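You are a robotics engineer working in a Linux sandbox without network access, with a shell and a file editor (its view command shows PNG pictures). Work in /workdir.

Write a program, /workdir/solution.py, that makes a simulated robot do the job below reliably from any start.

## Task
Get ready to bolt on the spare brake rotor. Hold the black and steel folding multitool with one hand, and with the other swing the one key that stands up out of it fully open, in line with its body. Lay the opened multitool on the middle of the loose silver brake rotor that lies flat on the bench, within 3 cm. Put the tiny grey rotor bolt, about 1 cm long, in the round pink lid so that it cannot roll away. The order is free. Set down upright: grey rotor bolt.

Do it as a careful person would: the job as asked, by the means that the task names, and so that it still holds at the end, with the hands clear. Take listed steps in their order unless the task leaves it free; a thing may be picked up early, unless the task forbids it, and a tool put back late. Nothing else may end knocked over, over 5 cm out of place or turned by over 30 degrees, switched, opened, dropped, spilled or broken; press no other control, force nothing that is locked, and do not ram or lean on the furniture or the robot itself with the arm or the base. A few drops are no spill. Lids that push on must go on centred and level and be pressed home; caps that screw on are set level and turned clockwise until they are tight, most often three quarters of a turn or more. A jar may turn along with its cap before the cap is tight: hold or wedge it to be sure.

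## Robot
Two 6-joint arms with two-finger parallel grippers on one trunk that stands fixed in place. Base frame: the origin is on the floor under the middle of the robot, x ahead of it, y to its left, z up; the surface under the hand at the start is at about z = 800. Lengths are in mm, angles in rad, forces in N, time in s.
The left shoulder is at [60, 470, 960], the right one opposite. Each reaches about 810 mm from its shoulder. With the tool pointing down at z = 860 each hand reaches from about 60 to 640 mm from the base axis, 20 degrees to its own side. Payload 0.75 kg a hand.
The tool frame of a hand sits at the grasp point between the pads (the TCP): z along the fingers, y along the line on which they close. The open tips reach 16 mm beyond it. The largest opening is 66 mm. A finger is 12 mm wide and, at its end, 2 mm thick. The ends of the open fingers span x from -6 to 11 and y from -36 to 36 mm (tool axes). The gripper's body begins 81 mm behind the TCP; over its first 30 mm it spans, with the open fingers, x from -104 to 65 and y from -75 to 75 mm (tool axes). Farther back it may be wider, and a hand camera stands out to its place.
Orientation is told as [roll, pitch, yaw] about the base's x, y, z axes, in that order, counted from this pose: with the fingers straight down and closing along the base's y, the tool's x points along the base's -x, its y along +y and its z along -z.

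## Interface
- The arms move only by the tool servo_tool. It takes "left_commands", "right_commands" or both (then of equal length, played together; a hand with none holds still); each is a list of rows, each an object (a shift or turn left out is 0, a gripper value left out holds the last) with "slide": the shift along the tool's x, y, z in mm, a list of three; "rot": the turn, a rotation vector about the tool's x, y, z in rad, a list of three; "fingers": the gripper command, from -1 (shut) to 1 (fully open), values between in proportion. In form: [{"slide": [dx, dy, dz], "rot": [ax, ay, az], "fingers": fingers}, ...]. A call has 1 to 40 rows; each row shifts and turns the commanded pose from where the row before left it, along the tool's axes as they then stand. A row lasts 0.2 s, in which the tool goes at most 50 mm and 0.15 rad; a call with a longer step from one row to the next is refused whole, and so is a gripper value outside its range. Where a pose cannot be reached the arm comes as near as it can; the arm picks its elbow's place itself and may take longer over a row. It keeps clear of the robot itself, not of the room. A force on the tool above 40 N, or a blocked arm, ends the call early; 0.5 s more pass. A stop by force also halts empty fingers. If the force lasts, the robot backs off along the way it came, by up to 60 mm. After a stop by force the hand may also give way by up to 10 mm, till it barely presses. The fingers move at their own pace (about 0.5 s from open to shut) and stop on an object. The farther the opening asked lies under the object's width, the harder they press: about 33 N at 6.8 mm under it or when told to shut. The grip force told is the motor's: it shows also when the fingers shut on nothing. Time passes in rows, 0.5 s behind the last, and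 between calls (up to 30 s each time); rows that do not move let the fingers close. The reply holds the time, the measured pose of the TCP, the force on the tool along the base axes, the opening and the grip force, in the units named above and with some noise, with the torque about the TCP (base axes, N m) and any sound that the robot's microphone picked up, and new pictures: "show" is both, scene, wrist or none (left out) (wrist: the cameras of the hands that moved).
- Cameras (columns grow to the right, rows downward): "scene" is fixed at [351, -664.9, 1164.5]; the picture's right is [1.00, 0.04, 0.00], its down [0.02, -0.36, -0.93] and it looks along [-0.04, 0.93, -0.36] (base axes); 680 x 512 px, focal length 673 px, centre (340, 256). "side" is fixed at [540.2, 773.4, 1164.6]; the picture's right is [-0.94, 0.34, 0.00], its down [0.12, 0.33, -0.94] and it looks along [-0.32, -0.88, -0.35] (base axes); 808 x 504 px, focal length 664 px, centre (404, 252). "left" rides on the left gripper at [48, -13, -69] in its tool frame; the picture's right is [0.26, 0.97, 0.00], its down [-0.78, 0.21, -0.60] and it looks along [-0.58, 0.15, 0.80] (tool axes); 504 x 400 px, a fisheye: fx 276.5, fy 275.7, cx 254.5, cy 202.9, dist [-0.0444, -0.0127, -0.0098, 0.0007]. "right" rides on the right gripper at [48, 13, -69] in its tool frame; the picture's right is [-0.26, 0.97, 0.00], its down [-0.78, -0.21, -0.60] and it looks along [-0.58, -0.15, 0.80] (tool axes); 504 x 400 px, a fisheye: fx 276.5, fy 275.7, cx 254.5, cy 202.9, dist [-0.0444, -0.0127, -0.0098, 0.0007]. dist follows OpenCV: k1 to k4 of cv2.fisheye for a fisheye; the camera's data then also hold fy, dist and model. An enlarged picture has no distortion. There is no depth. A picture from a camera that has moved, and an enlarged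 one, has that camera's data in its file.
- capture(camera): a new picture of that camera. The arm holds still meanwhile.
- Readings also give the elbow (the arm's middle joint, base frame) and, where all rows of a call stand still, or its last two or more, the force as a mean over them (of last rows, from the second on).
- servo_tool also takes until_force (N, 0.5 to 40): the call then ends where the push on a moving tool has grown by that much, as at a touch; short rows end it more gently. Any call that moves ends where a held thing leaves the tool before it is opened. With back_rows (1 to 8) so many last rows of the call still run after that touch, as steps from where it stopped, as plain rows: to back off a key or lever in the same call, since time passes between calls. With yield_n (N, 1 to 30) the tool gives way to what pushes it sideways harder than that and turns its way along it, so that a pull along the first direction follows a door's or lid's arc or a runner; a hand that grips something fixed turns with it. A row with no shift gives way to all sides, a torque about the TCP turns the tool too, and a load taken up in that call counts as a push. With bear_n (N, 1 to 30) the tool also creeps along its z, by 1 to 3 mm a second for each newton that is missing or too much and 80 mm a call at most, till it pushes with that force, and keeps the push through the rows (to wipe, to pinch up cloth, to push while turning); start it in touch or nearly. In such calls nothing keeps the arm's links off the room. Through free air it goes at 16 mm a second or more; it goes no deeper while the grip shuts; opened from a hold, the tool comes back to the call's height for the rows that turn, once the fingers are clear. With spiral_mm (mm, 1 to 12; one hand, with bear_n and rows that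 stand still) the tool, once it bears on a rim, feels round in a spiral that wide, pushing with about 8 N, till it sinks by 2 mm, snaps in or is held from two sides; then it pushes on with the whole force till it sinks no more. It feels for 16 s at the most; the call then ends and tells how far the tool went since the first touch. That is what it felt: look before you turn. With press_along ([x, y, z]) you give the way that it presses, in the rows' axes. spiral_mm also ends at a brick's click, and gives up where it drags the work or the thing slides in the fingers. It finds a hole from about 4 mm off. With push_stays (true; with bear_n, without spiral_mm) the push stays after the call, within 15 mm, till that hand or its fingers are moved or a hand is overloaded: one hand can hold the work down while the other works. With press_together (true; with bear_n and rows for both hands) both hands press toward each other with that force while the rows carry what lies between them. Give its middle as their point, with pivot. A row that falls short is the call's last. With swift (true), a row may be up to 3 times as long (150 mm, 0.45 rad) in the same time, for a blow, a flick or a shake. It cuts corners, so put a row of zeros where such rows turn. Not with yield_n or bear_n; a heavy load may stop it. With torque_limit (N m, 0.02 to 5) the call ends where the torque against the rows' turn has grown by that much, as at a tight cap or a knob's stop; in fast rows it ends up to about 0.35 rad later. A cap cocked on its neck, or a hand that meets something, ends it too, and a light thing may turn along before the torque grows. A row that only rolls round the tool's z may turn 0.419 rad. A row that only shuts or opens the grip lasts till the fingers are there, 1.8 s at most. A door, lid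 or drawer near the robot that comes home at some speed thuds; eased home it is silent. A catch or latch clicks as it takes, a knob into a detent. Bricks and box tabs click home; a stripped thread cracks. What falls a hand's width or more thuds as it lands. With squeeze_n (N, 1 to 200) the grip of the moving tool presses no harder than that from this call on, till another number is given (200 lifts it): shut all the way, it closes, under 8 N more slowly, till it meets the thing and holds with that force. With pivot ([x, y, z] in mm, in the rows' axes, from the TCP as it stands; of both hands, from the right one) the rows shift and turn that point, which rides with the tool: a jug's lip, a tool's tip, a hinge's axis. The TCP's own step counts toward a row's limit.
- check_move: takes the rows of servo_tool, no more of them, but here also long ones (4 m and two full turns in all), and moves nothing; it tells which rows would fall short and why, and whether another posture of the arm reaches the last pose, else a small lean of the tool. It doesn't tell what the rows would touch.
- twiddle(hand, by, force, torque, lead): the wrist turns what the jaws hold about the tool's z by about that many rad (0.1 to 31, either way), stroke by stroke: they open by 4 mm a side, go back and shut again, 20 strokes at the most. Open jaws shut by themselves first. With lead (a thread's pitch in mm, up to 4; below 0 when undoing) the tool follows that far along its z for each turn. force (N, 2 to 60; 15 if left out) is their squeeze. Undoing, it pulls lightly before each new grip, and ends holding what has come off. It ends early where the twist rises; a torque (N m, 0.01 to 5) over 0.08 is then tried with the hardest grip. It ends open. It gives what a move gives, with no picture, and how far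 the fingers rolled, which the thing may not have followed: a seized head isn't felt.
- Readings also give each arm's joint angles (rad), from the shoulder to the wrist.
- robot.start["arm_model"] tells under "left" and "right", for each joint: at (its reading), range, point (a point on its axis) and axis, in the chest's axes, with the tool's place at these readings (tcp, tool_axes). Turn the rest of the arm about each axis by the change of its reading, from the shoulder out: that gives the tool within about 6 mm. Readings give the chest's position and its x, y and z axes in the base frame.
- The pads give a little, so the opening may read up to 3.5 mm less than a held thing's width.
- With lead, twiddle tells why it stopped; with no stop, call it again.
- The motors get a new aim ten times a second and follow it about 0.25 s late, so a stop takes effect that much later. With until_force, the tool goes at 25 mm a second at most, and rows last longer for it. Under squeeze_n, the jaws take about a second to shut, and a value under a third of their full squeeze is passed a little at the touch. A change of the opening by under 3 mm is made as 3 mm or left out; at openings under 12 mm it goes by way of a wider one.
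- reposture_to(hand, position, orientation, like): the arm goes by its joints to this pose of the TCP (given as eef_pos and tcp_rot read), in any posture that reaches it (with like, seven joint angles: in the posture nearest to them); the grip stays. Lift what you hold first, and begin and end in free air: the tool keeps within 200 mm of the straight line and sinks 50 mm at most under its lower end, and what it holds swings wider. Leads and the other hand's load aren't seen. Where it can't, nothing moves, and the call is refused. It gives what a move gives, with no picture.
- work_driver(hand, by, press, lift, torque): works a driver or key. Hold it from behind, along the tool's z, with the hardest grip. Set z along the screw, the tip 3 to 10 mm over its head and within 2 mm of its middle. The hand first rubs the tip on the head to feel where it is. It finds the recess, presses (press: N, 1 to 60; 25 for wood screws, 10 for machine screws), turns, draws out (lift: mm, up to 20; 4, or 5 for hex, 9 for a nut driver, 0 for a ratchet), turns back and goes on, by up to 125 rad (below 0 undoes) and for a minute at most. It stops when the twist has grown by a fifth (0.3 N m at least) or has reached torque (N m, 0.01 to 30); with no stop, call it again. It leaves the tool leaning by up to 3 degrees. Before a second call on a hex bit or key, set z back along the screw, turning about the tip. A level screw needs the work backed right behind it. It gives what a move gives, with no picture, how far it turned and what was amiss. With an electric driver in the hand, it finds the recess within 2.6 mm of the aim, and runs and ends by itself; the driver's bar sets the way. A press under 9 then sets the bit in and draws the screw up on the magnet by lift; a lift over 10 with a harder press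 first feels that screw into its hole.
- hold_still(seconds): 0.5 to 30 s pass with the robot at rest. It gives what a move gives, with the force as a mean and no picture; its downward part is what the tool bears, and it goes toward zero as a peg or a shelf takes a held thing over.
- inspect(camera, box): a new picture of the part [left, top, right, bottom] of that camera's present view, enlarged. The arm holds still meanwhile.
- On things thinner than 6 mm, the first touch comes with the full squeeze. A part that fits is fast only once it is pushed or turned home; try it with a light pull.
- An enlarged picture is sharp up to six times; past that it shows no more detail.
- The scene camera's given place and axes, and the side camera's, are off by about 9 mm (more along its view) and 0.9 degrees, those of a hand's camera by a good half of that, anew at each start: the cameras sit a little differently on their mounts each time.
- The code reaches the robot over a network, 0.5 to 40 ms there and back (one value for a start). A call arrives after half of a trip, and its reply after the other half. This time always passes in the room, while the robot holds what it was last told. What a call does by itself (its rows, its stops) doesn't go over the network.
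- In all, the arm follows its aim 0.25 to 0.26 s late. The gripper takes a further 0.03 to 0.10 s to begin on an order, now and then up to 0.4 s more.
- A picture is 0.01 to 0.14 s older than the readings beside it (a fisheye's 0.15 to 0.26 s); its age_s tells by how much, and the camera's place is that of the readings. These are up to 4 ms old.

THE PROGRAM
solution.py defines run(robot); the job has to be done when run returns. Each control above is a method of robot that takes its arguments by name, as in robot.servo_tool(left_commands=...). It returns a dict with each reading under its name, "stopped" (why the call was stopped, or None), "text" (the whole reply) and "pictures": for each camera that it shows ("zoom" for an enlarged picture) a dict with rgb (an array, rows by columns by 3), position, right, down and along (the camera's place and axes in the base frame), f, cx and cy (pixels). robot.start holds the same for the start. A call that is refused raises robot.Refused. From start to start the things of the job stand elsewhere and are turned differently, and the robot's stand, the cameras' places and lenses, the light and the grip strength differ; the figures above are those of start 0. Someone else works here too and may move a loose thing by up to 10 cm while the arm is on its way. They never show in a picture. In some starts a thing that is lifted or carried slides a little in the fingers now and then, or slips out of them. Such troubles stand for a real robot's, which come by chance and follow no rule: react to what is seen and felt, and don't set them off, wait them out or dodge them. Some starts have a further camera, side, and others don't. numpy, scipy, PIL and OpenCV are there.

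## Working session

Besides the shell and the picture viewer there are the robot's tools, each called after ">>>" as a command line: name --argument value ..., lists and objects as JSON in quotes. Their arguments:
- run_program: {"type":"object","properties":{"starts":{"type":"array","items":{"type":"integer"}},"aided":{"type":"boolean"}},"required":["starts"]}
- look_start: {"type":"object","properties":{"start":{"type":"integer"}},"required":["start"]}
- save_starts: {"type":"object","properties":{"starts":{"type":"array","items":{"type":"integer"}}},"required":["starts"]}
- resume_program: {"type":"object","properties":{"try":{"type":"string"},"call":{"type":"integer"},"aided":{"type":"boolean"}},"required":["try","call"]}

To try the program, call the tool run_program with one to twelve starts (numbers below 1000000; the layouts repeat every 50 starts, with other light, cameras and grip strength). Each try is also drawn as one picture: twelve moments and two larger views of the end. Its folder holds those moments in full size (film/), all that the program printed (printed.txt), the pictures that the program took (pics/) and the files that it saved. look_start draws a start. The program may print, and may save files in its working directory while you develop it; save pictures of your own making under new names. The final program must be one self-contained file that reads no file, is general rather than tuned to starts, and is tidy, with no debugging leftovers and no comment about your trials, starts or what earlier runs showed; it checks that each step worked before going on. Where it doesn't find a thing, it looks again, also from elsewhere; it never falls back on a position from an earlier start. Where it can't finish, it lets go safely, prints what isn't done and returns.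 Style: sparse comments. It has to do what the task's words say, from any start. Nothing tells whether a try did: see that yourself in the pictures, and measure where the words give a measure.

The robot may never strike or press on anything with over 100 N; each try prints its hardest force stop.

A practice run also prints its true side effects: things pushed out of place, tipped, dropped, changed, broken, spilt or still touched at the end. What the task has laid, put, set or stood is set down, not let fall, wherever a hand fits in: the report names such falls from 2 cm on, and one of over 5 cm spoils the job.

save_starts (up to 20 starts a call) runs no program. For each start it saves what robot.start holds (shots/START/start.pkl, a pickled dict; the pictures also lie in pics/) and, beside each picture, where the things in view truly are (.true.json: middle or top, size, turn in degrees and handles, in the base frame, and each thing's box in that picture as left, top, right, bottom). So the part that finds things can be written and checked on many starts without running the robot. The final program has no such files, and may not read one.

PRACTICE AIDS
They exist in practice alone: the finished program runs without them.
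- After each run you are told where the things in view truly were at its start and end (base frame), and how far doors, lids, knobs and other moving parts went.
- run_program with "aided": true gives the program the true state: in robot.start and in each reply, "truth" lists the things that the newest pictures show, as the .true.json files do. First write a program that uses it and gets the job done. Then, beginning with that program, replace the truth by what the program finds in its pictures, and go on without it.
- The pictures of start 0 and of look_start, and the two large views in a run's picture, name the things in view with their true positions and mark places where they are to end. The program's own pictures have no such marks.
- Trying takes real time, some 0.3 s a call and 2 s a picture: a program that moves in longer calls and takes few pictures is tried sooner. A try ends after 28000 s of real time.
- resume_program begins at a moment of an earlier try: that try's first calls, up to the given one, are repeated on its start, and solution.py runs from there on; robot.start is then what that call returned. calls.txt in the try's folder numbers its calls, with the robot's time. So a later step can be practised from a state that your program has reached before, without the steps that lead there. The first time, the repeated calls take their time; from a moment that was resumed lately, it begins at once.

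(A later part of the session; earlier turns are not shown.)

```bash
cd /workdir && cat src/c_arm.py
```

```text
# ---------------------------------------------------------------- arms

class Trouble(Exception):
    """A step did not work."""


TOOL_ON_ARM = turn([0, np.pi / 2, 0])
TIPS = Pose([4.0, 0.0, 16.0])
WIDE = 66.0
CRUISE = BENCH + 90
FINE = (1.3, 0.5, 1.0)
JOINT_LAG = np.array([0.003, 0.018, 0.008, 0.004, 0.005, 0.004])
JOINT_STIFFNESS = np.array([250.0, 300.0, 300.0, 60.0, 60.0, 60.0]) * 1000
HOUSING = np.vstack([block((55,), (-25, 25), (-78,)), block((64,), (-25, 25), (-100,)), block((-25, 25), (-75, 75), (-85,)),
                     block((-105,), (-25, 25), (-118,)), block((-117,), (-25, 25), (-138,))])


def hand_axes(yaw, tilt=0.0):
    """Fingers down, then leant by tilt toward the heading yaw, which is the side away from the hand's camera."""
    return turn(UP * yaw) @ TOOL_DOWN @ turn([0, -tilt, 0])


def backed(hand, distance):
    return hand.moved(-distance * hand.R[:, 2])


class Arm:
    """Moves the hand's frame, making up for the joints' friction and for the error of the readings."""

    def __init__(self, robot, name):
        self.robot, self.name = robot, name
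        model = robot.start["arm_model"][name]
        shoulder, elbow, wrist, tcp = np.array([*(model["point"][k] for k in (1, 3, 5)), model["tcp"]])
        self.shoulder = shoulder + robot.start["chest position"]
        self.links = norm(elbow - shoulder), norm(wrist - elbow), norm(tcp - wrist)
        self.skew, self.rise = np.eye(3), 0.0
        self.lags = np.array([-JOINT_LAG, JOINT_LAG])
        self.read(robot.start)
        self.aim = self.tcp
        self.lens = View(robot.start["pictures"][name])
        self.mount = self.hand.inverse() @ self.lens.camera
        self.aligned = False
        self.load = self.held = None

    def read(self, reply):
        axes = Rotation.from_euler("xyz", reply[self.name + "_tcp_rot"]).as_matrix() @ TOOL_DOWN
        self.tcp = Pose(reply[self.name + "_eef_pos"], axes)
        self.width = reply[self.name + "_gripper_width"]

    @property
    def hand(self):
        return Pose(self.tcp.p + self.rise * UP, self.skew @ self.tcp.R) @ TIPS

    def tcp_for(self, hand):
        tcp = hand @ TIPS.inverse()
        return Pose(tcp.p - self.rise * UP, self.skew.T @ tcp.R)

    def azimuth(self, point):
        return bearing(point - self.shoulder)

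    def joints(self, tcp):
        upper, fore, hand = self.links
        span = tcp.p - hand * tcp.R[:, 2] - self.shoulder
        reach = np.clip(norm(span), 50, upper + fore - 4)
        swing = bearing(span)
        lift = np.arcsin(span[2] / norm(span)) + np.arccos((upper ** 2 + reach ** 2 - fore ** 2) / (2 * upper * reach))
        elbow = np.arccos((reach ** 2 - upper ** 2 - fore ** 2) / (2 * upper * fore))
        w = (turn(UP * swing) @ turn([0, elbow - lift, 0])).T @ tcp.R @ TOOL_ON_ARM.T
        wrist = np.arctan2(w[1, 0], -w[2, 0]), np.arccos(np.clip(w[0, 0], -1, 1)), np.arctan2(w[0, 1], w[0, 2])
        return np.array([swing, lift, elbow, *wrist])

    def tcp_at(self, q):
        upper, fore, hand = self.links
        a = turn(UP * q[0]) @ turn([0, -q[1], 0])
        b = a @ turn([0, q[2], 0])
        axes = b @ turn([q[3], 0, 0]) @ turn([0, q[4], 0]) @ turn([q[5], 0, 0]) @ TOOL_ON_ARM
        return Pose(self.shoulder + upper * a[:, 0] + fore * b[:, 0] + hand * axes[:, 2], axes)

    def slopes(self, q):
        """How the tool shifts with each joint."""
        return np.array([self.tcp_at(q + step).p - self.tcp_at(q - step).p for step in np.eye(6) / 2000]) * 1000

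    def miss(self, q):
        """The turns of the three large joints that would bring the tool to where q puts it."""
        return np.append(np.linalg.solve(self.slopes(q)[:3].T, self.tcp_at(q).p - self.tcp.p), np.zeros(3))

    def strain(self, hand):
        """0 for an easy pose, 1 at the edge of what the arm can hold well."""
        tcp = self.tcp_for(hand)
        reach = norm(tcp.p - self.links[2] * tcp.R[:, 2] - self.shoulder)
        twist, pitch, roll = np.abs(self.joints(tcp)[3:])
        return max(0, (reach - 520) / 70, (240 - reach) / 80, (twist - 1.1) / 0.5, (0.6 - pitch) / 0.35,
                   (pitch - 1.6) / 0.2, (roll - 2.6) / 0.3)

    def send(self, aims, opening=None):
        rows = []
        for aim, width in zip(aims, np.broadcast_to(opening, len(aims))):
            step = self.aim.inverse() @ aim
            spin = turn_of(step.R)
            n = int(max(norm(step.p) / 49, norm(spin) / 0.148)) + 1
            fingers = {} if width is None else {"fingers": float(np.clip(2 * width / WIDE - 1, -1, 1))}
            rows += [{"slide": (turn(-spin * k / n) @ step.p / n).tolist(), "rot": (spin / n).tolist(), **fingers}
                     for k in range(n)]
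            self.aim = aim
        for i in range(0, len(rows), 40):
            reply = self.robot.servo_tool(**{self.name + "_commands": rows[i:i + 40]})
            self.read(reply)
            if reply["stopped"]:
                self.aim = self.tcp
                raise Trouble(f"the {self.name} arm {reply['stopped']}")

    def follow(self, hands, opening=None, push=None, trim=False):
        """Each joint's aim leads it by the lag that its friction causes. Moves without a push teach these lags."""
        q, lead, aims = self.joints(self.tcp), self.lags.mean(0), []
        for hand in hands:
            before, q = q, self.joints(self.tcp_for(hand))
            lead = np.clip(lead + (30 * self.miss(q) if trim else 10 * (q - before)), *self.lags)
            loaded = q if push is None else q + self.slopes(q) @ push / JOINT_STIFFNESS
            aims.append(self.tcp_at(loaded + lead))
        self.send(aims + [aims[-1], self.tcp_at(loaded + self.lags.mean(0))], opening)
        if push is None:
            self.lags += 0.8 * (lead == self.lags) * np.clip(self.miss(q), -0.012, 0.012)
            self.lags.sort(0)

    def path(self, start, goal, speed=30.0):
        def split(hand):
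            lean = np.cross(-UP, hand.R[:, 2])
            lean *= np.arccos(np.clip(-hand.R[2, 2], -1, 1)) / max(norm(lean), 1e-9)
            ahead = self.azimuth(backed(hand, 200).p)
            yaw = bearing((turn(-lean) @ hand.R @ TOOL_DOWN)[:, 0])
            return np.array([*hand.p, *(turn(-yaw * UP) @ lean), ahead + wrap(yaw - ahead)])

        a = split(start)
        d = split(goal) - a
        n = int(1.4 * max(norm(d[:3]) / speed, norm(d[3:]) / 0.12)) + 2
        shares = (1 - np.cos(np.pi * np.arange(1, n + 1) / n)) / 2
        return [Pose(s[:3], turn(UP * s[6]) @ turn(s[3:6]) @ TOOL_DOWN) for s in a + shares[:, None] * d]

    def go(self, goal, speed=30.0, opening=None, within=6.0):
        """within: the error allowed along the hand's x, y and z."""
        self.follow(self.path(self.hand, goal, speed), opening)
        for _ in range(12):
            error = (goal.p - self.hand.p) @ goal.R
            off = np.abs(error) > within
            if not off.any():
                return
            if off[0] or off[2] or abs(error[1]) > 2.5:
                self.follow([goal], trim=True)
            else:
                self.send([self.aim.moved(error[1] * self.aim.R[:, 1])] * 2)
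        if norm(goal.p - self.hand.p) > 3 * np.max(within):
            raise Trouble(f"the {self.name} hand does not get to its place")

    def travel(self, goal, opening=WIDE):
        """Goes there clear of all that stands on the bench, leaving and arriving along the fingers."""
        def high(hand):
            return backed(hand, max(0, CRUISE - hand.p[2]) / -hand.R[2, 2])

        if self.hand.p[2] < CRUISE - 10:
            self.go(high(self.hand), within=12)
        self.go(high(goal), opening=opening)
        if goal.p[2] < CRUISE:
            self.go(goal, 20, within=3)

    def park(self):
        goal = Pose([280, 0.87 * self.shoulder[1], BENCH + 200], hand_axes(0))
        if norm(goal.p - self.hand.p) > 20:
            self.travel(goal)

    def facing(self, point, distance, tilt=0.15):
        """An easy pose that points at the point from that far."""
        poses = [backed(Pose(point, hand_axes(self.azimuth(point), t)), distance) for t in np.arange(tilt, 0.95, 0.05)]
        return min(poses, key=lambda pose: max(self.strain(pose), 0.3))

    def grip(self, *openings):
        self.send([self.aim] * len(openings), openings)

    def touch_down(self, goal):
        """Lowers the hand at goal till it meets something."""
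        self.go(goal.moved(5 * UP), 6, within=1.3)
        for depth in np.arange(-3.5, 14, 1.5):
            self.follow([goal.moved(-depth * UP)], push=0 * UP)
            if self.hand.p[2] - goal.p[2] + depth > 2.5:
                return
        raise Trouble(f"the {self.name} hand finds nothing to set its load on")

    def fingers(self):
        return placed(finger_parts(self.width - 1, -1, 62, HIDDEN), self.hand)

    def look(self, point, radius):
        """A picture from the hand's camera, enlarged as far as the radius round the point allows."""
        lens = self.lens
        lens.camera = self.hand @ self.mount
        half = max(1.05 * lens.scale(point) * radius, 30)
        if half > 125:
            return View(self.robot.capture(camera=self.name)["pictures"][self.name], lens.camera)
        middle = np.clip(lens.project(point), half, [lens.w - half, lens.h - half])
        box = [int(x) for x in (*(middle - half), *(middle + half))]
        return View(self.robot.inspect(camera=self.name, box=box)["pictures"]["zoom"], lens.camera)

    def find_own_tips(self):
        """Corrects the camera's place on the hand."""
        hand = self.hand
        view = self.look(hand.p, self.width / 2 + 8)
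        parts = finger_parts(self.width, 0, 24, BLACK) + finger_parts(self.width, 22, 60, HIDDEN)
        fits = [fit(view, parts, hand @ Pose([x, y, 0]), [8, 8, 8, .002, .002, .002], 30)
                for x, y in ((0, 0), (6, 6), (6, -6), (-6, 6), (-6, -6))]
        tips, share = max(fits, key=lambda found: found[1])
        if share < 0.6:
            raise Trouble(f"the {self.name} camera does not make out its fingers")
        self.mount = tips.inverse() @ view.camera

    def correct(self, lean, pose, height):
        """Turns the belief about the hand by lean, and lifts it so that the thing seen at pose lies at height."""
        seen = self.hand.inverse() @ pose
        self.skew = turn(lean) @ self.skew
        self.rise += height - (self.hand @ seen).p[2]
        return self.hand @ seen
```

```bash
cd /workdir && cat src/d_job.py
```

```text
# ---------------------------------------------------------------- finding things

class Bench:
    """Knows where the things were last seen, and looks for them."""

    def __init__(self, robot):
        self.known, self.leads = {}, {}
        self.key = None
        self.survey(View(robot.start["pictures"]["scene"]))

    def survey(self, view):
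        tiles = [on_bench([x, y]) for x in (300, 440, 580) for y in np.arange(-420, 430, 140)]
        tiles = [tile for tile in tiles if view.inside(view.project(tile), -60)]
        for thing, rests in ((LID, None), (ROTOR, None), (MULTITOOL, None), (BOLT, BOLT.rests[:1])):
            found = [f for tile in tiles
                     for f in search(view, thing.parts, rests or thing.rests, tile, 75, 1.7 * thing.cell, count=2)]
            poses = []
            for score, pose in sorted(found, key=lambda f: -f[0]):
                if score > 0.2 and all(apart(pose.p, other.p) > max(thing.radius, 50) for other in poses):
                    poses.append(pose)
            if poses and thing is LID:
                pose, share = fit(view, LID.parts, poses[0], [50, 50, 30, .03, .03, .001], 16)
                if share > 0.5:
                    view.camera, poses[0] = levelled(pose) @ view.camera, levelled(pose) @ pose
            self.leads[thing] = [pose.p for pose in poses[:5]]
            if poses:
                self.known[thing] = poses[0]

    def floor(self, thing, point):
        """What the thing lies on at that point, and the height of that."""
        for under, stuff in ((LID, PINK), (ROTOR, WOOD)):
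            if thing in (BOLT, MULTITOOL) and under in self.known and apart(point, self.known[under].p) < under.radius - 4:
                return stuff, BENCH + 2
        return WOOD, BENCH

    def spot(self, arm, thing, guess, radius):
        """The thing's pose, if the arm's camera now shows it within radius of guess."""
        ground, height = self.floor(thing, guess)
        centre, hidden = np.append(guess[:2], height), arm.fingers() + self.load_parts(arm)
        wide = arm.look(centre, thing.radius + radius)
        cell = max(thing.cell, min(2 * thing.cell, 0.8 / wide.scale(centre)))
        for score, rest in search(wide, thing.parts, thing.rests, centre, radius, cell, hidden, 4, ground):
            if score < 0.25:
                break
            view = arm.look(rest.p, thing.radius + 8) if radius > thing.radius / 2 else wide
            slack = view.scale(rest.p) * (cell + 0.05 * thing.radius + 0.5)
            pose, share = fit(view, thing.parts, rest, thing.freedom, slack, hidden, ground)
            if share > 0.55:
                if thing is MULTITOOL:
                    pose = self.orient(view, pose, hidden)
                lean = np.zeros(3) if thing is BOLT or arm.load else np.cross(pose.R[:, 2], UP)
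                if norm(lean) < (0.08 if arm.aligned else 0.2):
                    pose = arm.correct(lean, pose, rest.p[2])
                self.known[thing] = pose
                return pose

    def orient(self, view, body, hidden):
        """The body looks much the same from both ends; the key tells which is which."""
        ways = [body, body @ flat(0 * UP, np.pi)]
        if self.key is not None:
            way = max(ways, key=lambda pose: pose.R[:, 0] @ self.known[MULTITOOL].R[:, 0])
            return fit(view, MULTITOOL.parts, way, MULTITOOL.freedom, 4, hidden)[0]
        fits = [fit(view, MULTITOOL.parts, way, MULTITOOL.freedom, 4, hidden) for way in ways]
        keys = [key_angle(view, pose) for pose, _ in fits]
        best = np.argmax([share + clarity for (_, share), (_, clarity) in zip(fits, keys)])
        self.key = keys[best][0]
        return fits[best][0]

    def load_parts(self, arm):
        if not arm.load:
            return []
        return [((arm.hand @ arm.held)(arm.load.corners), HIDDEN)]

    def find(self, arm, thing):
        """Looks where the thing was last seen, then at its other likely places, then all over the bench."""
        last = [self.known[thing].p] if thing in self.known else []
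        grid = [on_bench([x, y]) for y in np.arange(-360, 361, 144) for x in (330, 500)]
        grid.sort(key=lambda point: apart(point, (last or [arm.shoulder])[0]))
        if thing is MULTITOOL:
            self.key = None
        for guess in last + self.leads[thing][1:] + grid:
            view_point = arm.facing(on_bench(guess), 190, 0.15 if thing is BOLT else 0.5)
            if arm.strain(view_point) < 1:
                arm.travel(view_point)
                pose = self.spot(arm, thing, guess, 35) or self.spot(arm, thing, guess, 115)
                if pose:
                    return pose
        raise Trouble(f"the {thing.name} is not to be found")

    def follow_up(self, arm, thing, radius=12):
        pose = self.spot(arm, thing, self.known[thing].p, radius)
        if not pose:
            raise Trouble(f"the {thing.name} is no longer where it was")
        return pose

    def align(self, arm, thing):
        """Learns how the hand truly stands, from two views of a round thing."""
        if arm.aligned:
            return
        if thing in self.known:
            arm.travel(arm.facing(self.known[thing].p, 190, 0.5))
        arm.find_own_tips()
        self.find(arm, thing)
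        middle, views = arm.facing(self.known[thing].p, 190, 0.5), []
        for side in (-50, 50):
            arm.go(middle.moved(side * middle.R[:, 1]))
            pose = self.follow_up(arm, thing, 35)
            views.append((arm.tcp.p, arm.skew.T @ (pose.p - arm.tcp.p - arm.rise * UP)))
        (a, from_a), (b, from_b) = views
        moved, shown = b - a, arm.skew @ (from_a - from_b)
        if norm(moved - shown) > 25:
            raise Trouble(f"the {thing.name} did not keep its place")
        self.known[thing] = arm.correct(UP * wrap(bearing(moved) - bearing(shown)), pose, BENCH)
        arm.aligned = True

    def gap(self, points, skip=()):
        """The least distance of these points from the things on the bench and from the robot's own plate."""
        gaps = [np.maximum(points[:, 0] - 195, points[:, 2] - BENCH - 48)]
        for thing, pose in self.known.items():
            for middle, inner, outer, height in () if thing in skip else thing.bulk:
                away = apart(points, pose(middle))
                gaps.append(np.maximum(np.maximum(away - outer, inner - away), points[:, 2] - BENCH - height))
        return np.min(gaps)

    def cost(self, arm, hand, opening, skip=(), load=np.zeros((0, 3))):
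        """Under 1 for a pose that the arm holds well and that keeps the hand and its load clear."""
        fingers = np.vstack([points for d in (0, 30) for points, _ in finger_parts(opening, d, d + 15, BLACK)])
        housing = hand(HOUSING)
        gap = min(self.gap(np.vstack([hand(fingers), housing, load]), skip), housing[:, 2].min() - BENCH - 4)
        return max(arm.strain(hand), 1 - (gap - 3) / 12)


# ---------------------------------------------------------------- the job

HOLD_TILT = rad(40)
KEY_OPEN = rad(176)


def body_grip(body, along=-12.0, yaw=0.0, tilt=HOLD_TILT):
    return Pose(body([along, 0, -2.5]), hand_axes(body.yaw + yaw, tilt))


def key_grip(body, angle):
    return Pose(body(HINGE + 40 * key_way(angle)), hand_axes(body.yaw + np.pi, HOLD_TILT)) @ Pose([-1.0, 0, 3.5])


def bolt_grip(bolt, yaw, tilt):
    axes = hand_axes(yaw, tilt)
    lowest = (BENCH + 1.3 + 4.85 * abs(np.sin(tilt)) - bolt.p[2]) / axes[2, 2]
    return Pose(bolt.p, axes) @ Pose([0, 0, min(lowest, 4.5)])


class Job:
    def __init__(self, robot):
        self.left, self.right = Arm(robot, "left"), Arm(robot, "right")
        self.bench = Bench(robot)

    def use(self, arm):
        """Clears the bench for this arm."""
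        (self.right if arm is self.left else self.left).park()
        self.bench.align(arm, ROTOR if arm is self.left else LID)
        return arm

    def close_in(self, arm, thing, grip_for, opening, stages):
        """Brings the open fingers round the thing, looking again at each stage."""
        arm.travel(backed(grip_for(self.bench.known[thing]), stages[0]), opening)
        pose = self.bench.follow_up(arm, thing, 25)
        for distance in stages[1:]:
            arm.go(backed(grip_for(pose), distance), 12, within=1.5)
            pose = self.bench.follow_up(arm, thing, 6)
        arm.go(grip_for(pose), 8, within=FINE)
        return pose

    def take(self, arm, thing, pose, least, most):
        held = arm.hand.inverse() @ pose
        arm.grip(*np.linspace(arm.width, most, 4)[1:], (least + most) / 2, least, 0, 0)
        if not least < arm.width < most:
            raise Trouble(f"the fingers did not get the {thing.name}")
        arm.load, arm.held = thing, Pose(held.p * [1, 0, 1], held.R)

    def check_hold(self, arm):
        """Sees how the load now sits in the fingers."""
        thing, pose = arm.load, arm.hand @ arm.held
        view = arm.look(pose.p, thing.radius + 8)
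        pose, share = fit(view, thing.parts, pose, [2, 2, 2, .1, .1, .1], 2.5 * view.scale(pose.p), arm.fingers(),
                          self.bench.floor(thing, pose.p)[0])
        if arm.width < 3:
            raise Trouble(f"the {thing.name} slipped out")
        if share > 0.45:
            arm.held = arm.hand.inverse() @ pose

    def carry(self, arm, goal):
        """Takes the load, low over the bench and round what stands there, to above the hand's goal."""
        def raised(hand):
            return hand.moved((BENCH + 21 - (hand @ arm.held)(arm.load.corners)[:, 2].min()) * UP)

        def route(aside):
            hands = arm.path(start, end, 20)
            way = np.cross(UP, end.p - start.p) / max(apart(end.p, start.p), 1)
            return [raised(hand.moved(aside * np.sin(np.pi * (k + 1) / len(hands)) * way)) for k, hand in enumerate(hands)]

        def cost(hands):
            return max(self.bench.cost(arm, hand, arm.width, [arm.load], (hand @ arm.held)(arm.load.corners[::9]))
                       for hand in hands)

        start, end = raised(arm.hand), raised(goal)
        if norm(start.p - arm.hand.p) > 6:
            arm.go(start, 6, within=4)
        arm.follow(min((route(aside) for aside in (0, 40, -40, 80, -80, 120, -120)), key=lambda r: max(cost(r), 0.7)))
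        self.check_hold(arm)

    def put_down(self, arm, goal):
        arm.touch_down(goal)
        self.release(arm)

    def release(self, arm):
        if arm.load:
            self.bench.known[arm.load] = arm.hand @ arm.held
        arm.load = None
        arm.grip(*(arm.width + np.array([4, 8, 16, 16])))

    def recover(self):
        """Sets down whatever is held and gets both hands clear."""
        for arm in (self.right, self.left):
            for step in (self.lower_load, self.release, Arm.park):
                try:
                    step(arm)
                except Trouble:
                    pass

    def lower_load(self, arm):
        if arm.load and arm.width > 3:
            pose = arm.hand @ arm.held
            height = pose(arm.load.corners)[:, 2].min() - self.bench.floor(arm.load, pose.p)[1]
            if height > 2:
                arm.touch_down(arm.hand.moved(-height * UP))

    # ------------------------------------------------------------ the bolt

    def bolt_rests(self, arm, held):
        """Hand poses that stand the bolt in the lid, as (cost, pose)."""
        lid, axis = self.bench.known[LID].p, held.R[:, 2]
        upright = np.arctan2(-axis[0], -axis[2])
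        tilt = np.clip(upright, rad(-37), rad(45))
        roll = turn([np.clip(np.arcsin(axis[1]), -0.25, 0.25), 0, 0])
        point = lid - 22 * heading(arm.azimuth(lid)) + (2 + BOLT_FOOT) * UP
        for aside in rad(np.arange(-150, 151, 15)):
            axes = hand_axes(arm.azimuth(lid) + aside, tilt) @ roll.T
            hand = Pose(point - axes @ held.p, axes)
            yield max(self.bench.cost(arm, hand, 26, [BOLT]), abs(upright - tilt) / rad(10)) + 0.05 * abs(aside), hand

    def plan_bolt(self, arm, bolt):
        """The grip's yaw and tilt: one from which the bolt can be stood up, if there is one."""
        if bolt.tilt < rad(40):
            yaws, tilts = arm.azimuth(bolt.p) + rad(np.arange(-90, 91, 15)), rad([25, 30, 35, 40, 45, 15, 5])
        else:
            yaws, tilts = bearing(bolt.R[:, 2]) + np.array([0, np.pi]), rad([45, 38, 31, 20, 10, 0, -10, -20, -30, -36])
        plans = []
        for yaw in yaws:
            for tilt in tilts:
                grip = bolt_grip(bolt, yaw, tilt)
                cost = max(self.bench.cost(arm, backed(grip, d), 26, [BOLT]) for d in (0, 40))
                plans.append((cost + 0.1 * abs(wrap(yaw - arm.azimuth(bolt.p))), yaw, tilt, grip))
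        plans.sort(key=lambda plan: plan[0])
        if plans[0][0] > 1.2:
            raise Trouble("there is no way to take the bolt")
        rated = [(max(cost, min(c for c, _ in self.bolt_rests(arm, grip.inverse() @ bolt))), yaw, tilt)
                 for cost, yaw, tilt, grip in plans[:20] if cost < 1.2]
        best = min(rated, key=lambda plan: plan[0])
        return best[1:] if best[0] < 1 else plans[0][1:3]

    def bolt_step(self):
        arm, bench = self.use(self.right), self.bench
        lid = bench.find(arm, LID)
        bolt = bench.find(arm, BOLT)
        if bolt.tilt < rad(25) and apart(bolt.p, lid.p) < 55:
            return True
        yaw, tilt = self.plan_bolt(arm, bolt)
        arm.travel(backed(bolt_grip(bolt, yaw, tilt), 90), 26)
        bolt = bench.follow_up(arm, BOLT, 20)
        yaw, tilt = self.plan_bolt(arm, bolt)
        bolt = self.close_in(arm, BOLT, lambda pose: bolt_grip(pose, yaw, tilt), 26, (50, 20, 4))
        self.take(arm, BOLT, bolt, 5, 12)
        for _ in range(2):
            self.carry(arm, self.bolt_goal(arm, tilt))
            bench.follow_up(arm, LID, 110)
        self.put_down(arm, self.bolt_goal(arm, tilt))

    def bolt_goal(self, arm, tilt):
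        """Upright in the lid; failing that, lying there with its head to the arm, so that the next grip can stand it."""
        cost, hand = min(self.bolt_rests(arm, arm.held), key=lambda rest: rest[0])
        if cost < 1.2:
            return hand
        lid = self.bench.known[LID].p
        hands = [Pose(lid + 6.5 * UP, hand_axes(yaw, tilt)) @ Pose(-arm.held.p) for yaw in rad(np.arange(0, 360, 10))]
        return min(hands, key=lambda hand: 5 * max(self.bench.cost(arm, hand, 26, [BOLT]), 0.8)
                   + (hand @ arm.held).R[:, 2] @ heading(arm.azimuth(lid)))

    # ------------------------------------------------------------ the multitool

    def work_cost(self, body):
        """How well both hands can work on a multitool that lies there."""
        outline = body(block((-38, 0, 40, 80), (-22, 22), (-7,)))
        cost = self.bench.cost(self.left, body_grip(body), 56, [MULTITOOL], outline)
        for angle in (rad(70), np.pi) if cost < 1.5 else ():
            cost = max(cost, self.bench.cost(self.right, key_grip(body, angle), 22, [MULTITOOL]))
        return cost

    def work_place(self, body):
        places = [flat([x, y, BENCH + 7], yaw) for x in np.arange(300, 541, 20) for y in np.arange(-160, 241, 20)
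                  for yaw in rad([-130, -110, -90, -70, -50])]
        return min(places, key=lambda place: max(self.work_cost(place), 0.15) + apart(place.p, body.p) / 1000
                   + 0.1 * abs(wrap(place.yaw - body.yaw)))

    def plan_shift(self, body, goal):
        """The arm and grip that bring the body to goal, turned as near to it as they can."""
        plans = []
        for arm in (self.left, self.right):
            for end, along in ((0, -12), (np.pi, 4)):
                for aside in rad([0, 10, -10, 20, -20, 28, -28]):
                    for tilt in rad([40, 47, 25, 5]):
                        grip = (along, end + aside, tilt)
                        cost = self.bench.cost(arm, body_grip(body, *grip), 58, [MULTITOOL]) + abs(aside)
                        for short in (0, 0.25, 0.5, 0.75) if cost < 1.7 else ():
                            place = flat(goal.p, goal.yaw + short * wrap(body.yaw - goal.yaw))
                            there = self.bench.cost(arm, body_grip(place, *grip), 58, [MULTITOOL])
                            plans.append((max(cost, there) + 0.3 * abs(wrap(place.yaw - goal.yaw)), arm, grip, place))
        if not plans:
            raise Trouble("the multitool is out of reach")
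        return min(plans, key=lambda plan: plan[0])[1:]

    def take_body(self, arm, *grip):
        body = self.close_in(arm, MULTITOOL, lambda pose: body_grip(pose, *grip), 58, (110, 45, 15))
        self.take(arm, MULTITOOL, body, 34, 50)

    def shift(self, body):
        """Moves the multitool to where both hands reach it."""
        arm, grip, place = self.plan_shift(body, self.work_place(body))
        self.take_body(self.use(arm), *grip)
        self.carry(arm, place @ arm.held.inverse())
        self.put_down(arm, self.level_goal(arm, place))

    def level_goal(self, arm, place):
        """The hand's pose that lays the body at place, leaning no more than the housing allows."""
        hand = place @ arm.held.inverse()
        if hand(HOUSING)[:, 2].min() < BENCH + 12:
            hand = flat(place.p, place.yaw - (arm.hand @ arm.held).yaw) @ Pose(R=arm.hand.R) @ Pose(-arm.held.p)
        return hand.moved(max(0, place.p[2] - 7 - (hand @ arm.held)(MULTITOOL.corners)[:, 2].min()) * UP)

    def see_key(self):
        arm, bench = self.right, self.bench
        arm.travel(arm.facing(bench.known[MULTITOOL](HINGE), 110, 0.55))
        body = bench.follow_up(arm, MULTITOOL, 20)
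        bench.key = key_angle(arm.look(body(HINGE), 62), body)[0]
        return bench.key

    def stroke(self, start, end):
        """Pinches the key and takes it along its arc, pushing as hard as its hinge asks."""
        arm = self.right
        body = self.close_in(arm, MULTITOOL, lambda pose: key_grip(pose, start), 22, (60, 25))
        arm.grip(12, 6, 0, 0)
        if arm.width < 1.5:
            raise Trouble("the fingers did not get the key")
        force, angle = 6.0, start
        for _ in range(20):
            last, angle = angle, min(angle + rad(10), end)
            way = body.R @ key_way(angle + np.pi / 2)
            arm.follow([key_grip(body, a) for a in np.linspace(last, angle, 4)[1:]], push=force * way)
            behind = (key_grip(body, angle).p - arm.hand.p) @ way
            force = np.clip(force + 0.4 * behind, 0, 24)
            if last == end:
                break
            if behind > 7:
                angle = last
        arm.follow([arm.hand], push=0 * UP)
        arm.grip(12, 22, 22)

    def swing_key(self):
        self.left.follow([self.left.hand] * 3, push=-12 * UP)
        for _ in range(5):
            angle = self.see_key()
            if angle > KEY_OPEN:
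                break
            self.stroke(angle, rad(135) if angle < rad(110) else rad(186))
        self.right.park()
        self.left.follow([self.left.hand], push=0 * UP)
        self.check_hold(self.left)

    def rotor_place(self, arm):
        rotor = self.bench.known[ROTOR].p
        places = [flat(rotor + 9 * UP, arm.azimuth(rotor) + aside) @ Pose([-6, 0, 0]) for aside in rad(np.arange(-90, 91, 10))]
        return min(places, key=lambda place: 0.1 * abs(wrap(place.yaw - (arm.hand @ arm.held).yaw)) + max(0.3, self.bench.cost(
            arm, place @ arm.held.inverse(), 58, [MULTITOOL, ROTOR], place(HINGE + [[KEY_LENGTH, 0, -2]]))))

    def multitool_step(self):
        bench, left = self.bench, self.left
        near_left = MULTITOOL in bench.known and bench.known[MULTITOOL].p[1] > -20
        arm = self.use(left if near_left else self.right)
        body = bench.find(arm, MULTITOOL)
        opened = bench.key > KEY_OPEN - rad(4)
        if opened and ROTOR in bench.known and apart(body.p, bench.known[ROTOR].p) < 60:
            rotor = bench.spot(arm, ROTOR, bench.known[ROTOR].p, 35)
            if rotor and apart(body.p, rotor.p) < 20:
                return True
        if (bench.cost(left, body_grip(body), 58, [MULTITOOL, ROTOR]) if opened else self.work_cost(body)) > 0.8:
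            return self.shift(body)
        self.use(self.right)
        bench.find(self.use(left), ROTOR)
        self.take_body(left)
        if not opened:
            self.swing_key()
        for _ in range(2):
            self.carry(left, self.rotor_place(left) @ left.held.inverse())
            bench.spot(left, ROTOR, bench.known[ROTOR].p, 110)
        self.put_down(left, self.level_goal(left, self.rotor_place(left)))

    # ------------------------------------------------------------ all together

    def persist(self, step):
        """Repeats the step till it sees its goal met. Returns the rounds that it had to act, or the last trouble."""
        trouble = Trouble("it did not come out as it should")
        for rounds in range(9):
            try:
                if step():
                    return rounds
            except Trouble as error:
                trouble = error
                self.recover()
        return trouble

    def run(self):
        steps = {"the bolt upright in the lid": self.bolt_step, "the opened multitool on the rotor": self.multitool_step}
        for _ in range(3):
            results = {goal: self.persist(step) for goal, step in steps.items()}
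            if not any(isinstance(result, int) and result for result in results.values()):
                break
        self.recover()
        for goal, result in results.items():
            if isinstance(result, Trouble):
                print(f"Not done: {goal}, because {result}.")


def run(robot):
    Job(robot).run()
```

```bash
cd /workdir && cat src/z_spy.py src/cheat.py devlib.py mont.py
```

```text
# ---- development only
import pickle, time, traceback
np.set_printoptions(precision=1, suppress=True, linewidth=220)
TRUTH = {}
SPY = {'n': 0, 'last': None, 'views': [], 'fits': []}
NAMES = {'bolt': 'spare bolt', 'multitool': 'folding multitool', 'pink lid': 'pink tub lid', 'brake rotor': 'slotted brake rotor'}
def log(*a):
    print(*a, file=open('log.txt', 'a'))
class Spy:
    def __init__(s, robot):
        s.r = robot; s.start = robot.start; s.Refused = robot.Refused; s.note(robot.start)
    def note(s, r):
        for t in r.get('truth') or []:
            TRUTH[t['name']] = t
        if 'left_eef_pos' in r: SPY['last'] = r
    def __getattr__(s, k):
        f = getattr(s.r, k)
        def g(**kw):
            r = f(**kw); SPY['n'] += 1
            s.note(r)
            extra = [l for l in r['text'].split('\n') if l and not l.startswith(('left_', 'right_', 'chest', 'time_s', 'left joints', 'right joints', 'truth', 'stops so far'))]
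            if k not in ('inspect', 'capture') and extra: log('      TEXT', str(extra)[:600])
            return r
        return g
def hook(owner, name):
    old = getattr(owner, name) if owner else globals()[name]
    def deco(f):
        def new(*a, **k): return f(old, *a, **k)
        if owner: setattr(owner, name, new)
        else: globals()[name] = new
    return deco
def tr(name):
    t = TRUTH.get(NAMES.get(name, name))
    if not t: return ''
    return f"true {t['centre']} yaw {t['yaw']} tilt {t['tilt']}" + (f" key {TRUTH['star key']['now']}" if name == 'multitool' and 'star key' in TRUTH else '')
@hook(Arm, 'send')
def _(old, self, aims, opening=None):
    try: old(self, aims, opening)
    finally:
        r = SPY['last']; g = getattr(self, 'goal', None)
        log(f"    #{SPY['n']} {self.name[0]} t{r['time_s']:.0f} n{len(aims)} at", self.hand.p, 'err', (self.hand.p - g.p) @ g.R if g else '', 'F', np.round(r[self.name + '_contact_force']).astype(int), 'w', self.width)
@hook(Arm, 'follow')
def _(old, self, hands, *a, **k):
    self.goal = hands[-1]
    if k.get('push') is not None and norm(k['push']): log('    push', round(norm(k['push']), 1))
    return old(self, hands, *a, **k)
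@hook(Arm, 'look')
def _(old, self, *a):
    v = old(self, *a)
    v.id = len(SPY['views'])
    SPY['views'].append(dict(n=SPY['n'], arm=self.name, jpg=cv2.imencode('.jpg', v.rgb, [1, 97])[1], cam=(v.camera.p, v.camera.R), f=v.f, centre=v.centre, dist=v.dist, hand=(self.hand.p, self.hand.R), w=self.width, truth={k: TRUTH.get(k) for k in [*NAMES.values(), 'star key']}, fits=[], keys=[], searches=[]))
    return v
def nm(parts): return ([t.name for t in (LID, ROTOR, MULTITOOL, BOLT) if t.parts is parts] + ['fingers'])[0]
@hook(None, 'fit')
def _(old, view, parts, pose, freedom, slack, hidden=(), ground=WOOD):
    p, s = old(view, parts, pose, freedom, slack, hidden, ground)
    if hasattr(view, 'id'):
        SPY['views'][view.id]['fits'].append((nm(parts), (pose.p, pose.R), (p.p, p.R), s, ground))
        log(f"   fit v{view.id} {nm(parts)} {s:.2f} by", p.p - pose.p, 'to', p.p, f'yaw {np.degrees(p.yaw):.0f} tilt {np.degrees(p.tilt):.1f}')
    return p, s
@hook(None, 'search')
def _(old, view, parts, rests, centre, radius, *a, **k):
    t = time.process_time(); f = old(view, parts, rests, centre, radius, *a, **k)
    if hasattr(view, 'id'):
        SPY['views'][view.id]['searches'].append((nm(parts), centre, radius))
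        log(f'   search v{view.id} {nm(parts)} r{radius} {time.process_time() - t:.1f}s', [round(float(s), 2) for s, _ in f])
    return f
@hook(None, 'key_angle')
def _(old, view, body, *a):
    r = old(view, body, *a); SPY['views'][view.id]['keys'].append(((body.p, body.R), r))
    log(f'   key v{view.id} {np.degrees(r[0]):.0f} clarity {r[1]:.2f} body yaw {np.degrees(body.yaw):.0f}', tr('multitool'))
    if CHEAT and 'star key' in TRUTH: return rad(TRUTH['star key']['now']), float(abs(wrap(body.yaw - rad(TRUTH['folding multitool']['yaw']))) < 1)
    return r
@hook(Bench, 'spot')
def _(old, self, arm, thing, *a):
    p = old(self, arm, thing, *a)
    log('  SPOT', arm.name, thing.name, (p.p, round(np.degrees(p.yaw)), round(np.degrees(p.tilt))) if p else None, tr(thing.name), 'skew', np.degrees(turn_of(arm.skew)), round(arm.rise, 1))
    return p
def traced(owner, name):
    @hook(owner, name)
    def _(old, self, *a, **k):
        log(name.upper(), f"#{SPY['n']} t{SPY['last']['time_s']:.0f}", *[getattr(x, 'name', x.p if isinstance(x, Pose) else round(x, 2) if isinstance(x, float) else '') for x in a])
        try: r = old(self, *a, **k)
        except Trouble as e:
            if name.endswith('_step'): log('TROUBLE', e)
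            raise
        if name.startswith('plan') or name.endswith('_step'): log(' ->', name, [getattr(x, 'name', (x.p, round(np.degrees(x.yaw))) if isinstance(x, Pose) else np.round(x, 2)) for x in r] if isinstance(r, (tuple, list)) else r)
        return r
for n in 'bolt_step multitool_step plan_bolt plan_shift take carry put_down recover shift stroke swing_key'.split(): traced(Job, n)
for n in 'find align'.split(): traced(Bench, n)
@hook(Job, 'check_hold')
def _(old, self, arm):
    old(self, arm); p = arm.hand @ arm.held
    log('  HELD', arm.held.p, 'at', p.p, round(np.degrees(p.yaw)), round(np.degrees(p.tilt), 1), tr(arm.load.name))
CHEAT = False
@hook(None, 'run')
def _(old, robot):
    try: old(Spy(robot))
    except Exception: log(traceback.format_exc()); raise
    finally: pickle.dump(SPY['views'], open('views.pkl', 'wb'))
CHEAT = True
import pickle,numpy as np,sys,cv2,json,glob
from mont import mont
np.set_printoptions(precision=2,suppress=True,linewidth=200)
def start(s): return pickle.load(open(f'/workdir/shots/{s}/start.pkl','rb'))
def truth(s):
    T={}
    for f in glob.glob(f'/workdir/shots/{s}/pics/*.true.json'):
        for t in json.load(open(f))['things']: T[t['name']]=t
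    return T
def loadpic(f):
    f=f[:-4] if f.endswith('.png') else f
    p=json.load(open(f+'.json'))
    for k in ('position','right','down','along','dist'):
        if k in p: p[k]=np.array(p[k],float)
    p['rgb']=cv2.imread(f+'.png')[:,:,::-1].copy()
    return p
def load(*names):
    src=''.join(open(f'/workdir/src/{n}.py').read() for n in names)
    open('/workdir/_dev.py','w').write(src)
def overlay(M,view,parts,k=2,crop=True,ground=0):
    pts,n,st=M.edges(view,parts,ground)
    im=cv2.resize((255*(view.rgb[...,::-1]/255.)**0.7).astype('u1'),None,fx=k,fy=k,interpolation=cv2.INTER_CUBIC)
    uv=(view.project(pts)+0.5)*k-0.5
    for u,v in uv: cv2.circle(im,(int(u*8),int(v*8)),6,(0,255,0),-1,cv2.LINE_AA,3)
    if crop and len(uv):
        a=np.maximum(uv.min(0)-25,0).astype(int);b=(uv.max(0)+25).astype(int)
        im=im[a[1]:b[1],a[0]:b[0]]
    return im
def lastrun(k=1): return sorted(glob.glob('/workdir/runs/*'))[-k]
def gam(rgb,g=0.7): return (255*(rgb[...,::-1]/255.)**g).astype('u1')
import sys,cv2,numpy as np
def mont(files,out,cols,scale=1.0,labels=None):
    ims=[cv2.imread(f) if isinstance(f,str) else f for f in files]
    h=max(i.shape[0] for i in ims);w=max(i.shape[1] for i in ims)
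    rows=(len(ims)+cols-1)//cols
    M=np.zeros((rows*h,cols*w,3),np.uint8)
    for k,i in enumerate(ims):
        i=i.copy()
        if labels: cv2.putText(i,str(labels[k]),(5,22),0,0.7,(0,255,255),2)
        M[k//cols*h:k//cols*h+i.shape[0],k%cols*w:k%cols*w+i.shape[1]]=i
    if scale!=1: M=cv2.resize(M,None,fx=scale,fy=scale,interpolation=cv2.INTER_AREA)
    cv2.imwrite(out,M)
if __name__=='__main__':
    mont(sys.argv[4:],sys.argv[1],int(sys.argv[2]),float(sys.argv[3]),[f.split('/')[-1][:-4] for f in sys.argv[4:]])
```

>>> run_program --starts '[13]' --aided true

```text
start 13: the program ran to its end; ended at 1131 s after 658 calls; force stops 0; side effects: none; picture: runs/016_start13/film.png
truly, at the start (base frame, mm): folding multitool middle [455.0, 17.0, 807.0], turned -90.0 degrees; star key middle [463.0, -9.0, 821.0], turned to 70.0 degrees (shut 0.0, open 180.0); slotted brake rotor middle [426.0, 185.0, 801.0], turned -38.0 degrees; spare bolt middle [464.0, -95.0, 805.0], turned -66.0 degrees; pink lid top [316.0, -74.0, 802.0], turned -88.0 degrees; pink tub lid middle [316.0, -74.0, 806.0], turned -88.0 degrees; four millimetre key middle [447.0, 32.0, 807.0], turned to -0.0 degrees (shut 0.0, open 180.0); five millimetre key middle [458.0, 30.0, 807.0], turned to -0.0 degrees (shut 0.0, open 180.0); thinnest hex key middle [469.0, 39.0, 807.0], turned to -0.0 degrees (shut 0.0, open 180.0); three millimetre key middle [441.0, -2.0, 807.0], turned to -0.0 degrees (shut 0.0, open 180.0); cross-head key middle [452.0, -1.0, 807.0], turned to -0.0 degrees (shut 0.0, open 180.0)
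truly, at the end (base frame, mm): folding multitool middle [450.0, 23.0, 807.0], turned -87.0 degrees; star key middle [459.0, -2.0, 821.0], turned to 69.9 degrees (shut 0.0, open 180.0); slotted brake rotor middle [426.0, 185.0, 801.0], turned -38.0 degrees; spare bolt middle [305.0, -91.0, 807.0], turned -53.0 degrees; pink lid top [316.0, -74.0, 802.0], turned -88.0 degrees; pink rag middle [624.0, -424.0, 816.0], its own corners [[625.0, -274.0, 803.0], [603.0, -524.0, 803.0], [605.0, -567.0, 806.0], [737.0, -359.0, 808.0]], 38% lying open; pink tub lid middle [316.0, -74.0, 806.0], turned -88.0 degrees; green star driver middle [380.0, 829.0, 806.0], turned -90.0 degrees
truly, parts that move: star key turns from 0 (shut) to 180 (open) degrees: 70 at the start, 69.9 to 70 on the way, 69.9 at the end; four millimetre key turns from 0 (shut) to 180 (open) degrees: -0 at the start, -0 to -0 on the way, -0 at the end; five millimetre key turns from 0 (shut) to 180 (open) degrees: -0 at the start, -0 to -0 on the way, -0 at the end; thinnest hex key turns from 0 (shut) to 180 (open) degrees: -0 at the start, -0 to -0 on the way, -0 at the end; three millimetre key turns from 0 (shut) to 180 (open) degrees: -0 at the start, -0 to -0 on the way, -0 at the end; cross-head key turns from 0 (shut) to 180 (open) degrees: -0 at the start, -0 to -0 on the way, -0 at the end; pliers handle turns from 0 (shut) to 32 (open) degrees: 0 at the start, 0 to 0 on the way, 0 at the end
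Not done: the opened multitool on the rotor, because the multitool is no longer where it was.
```

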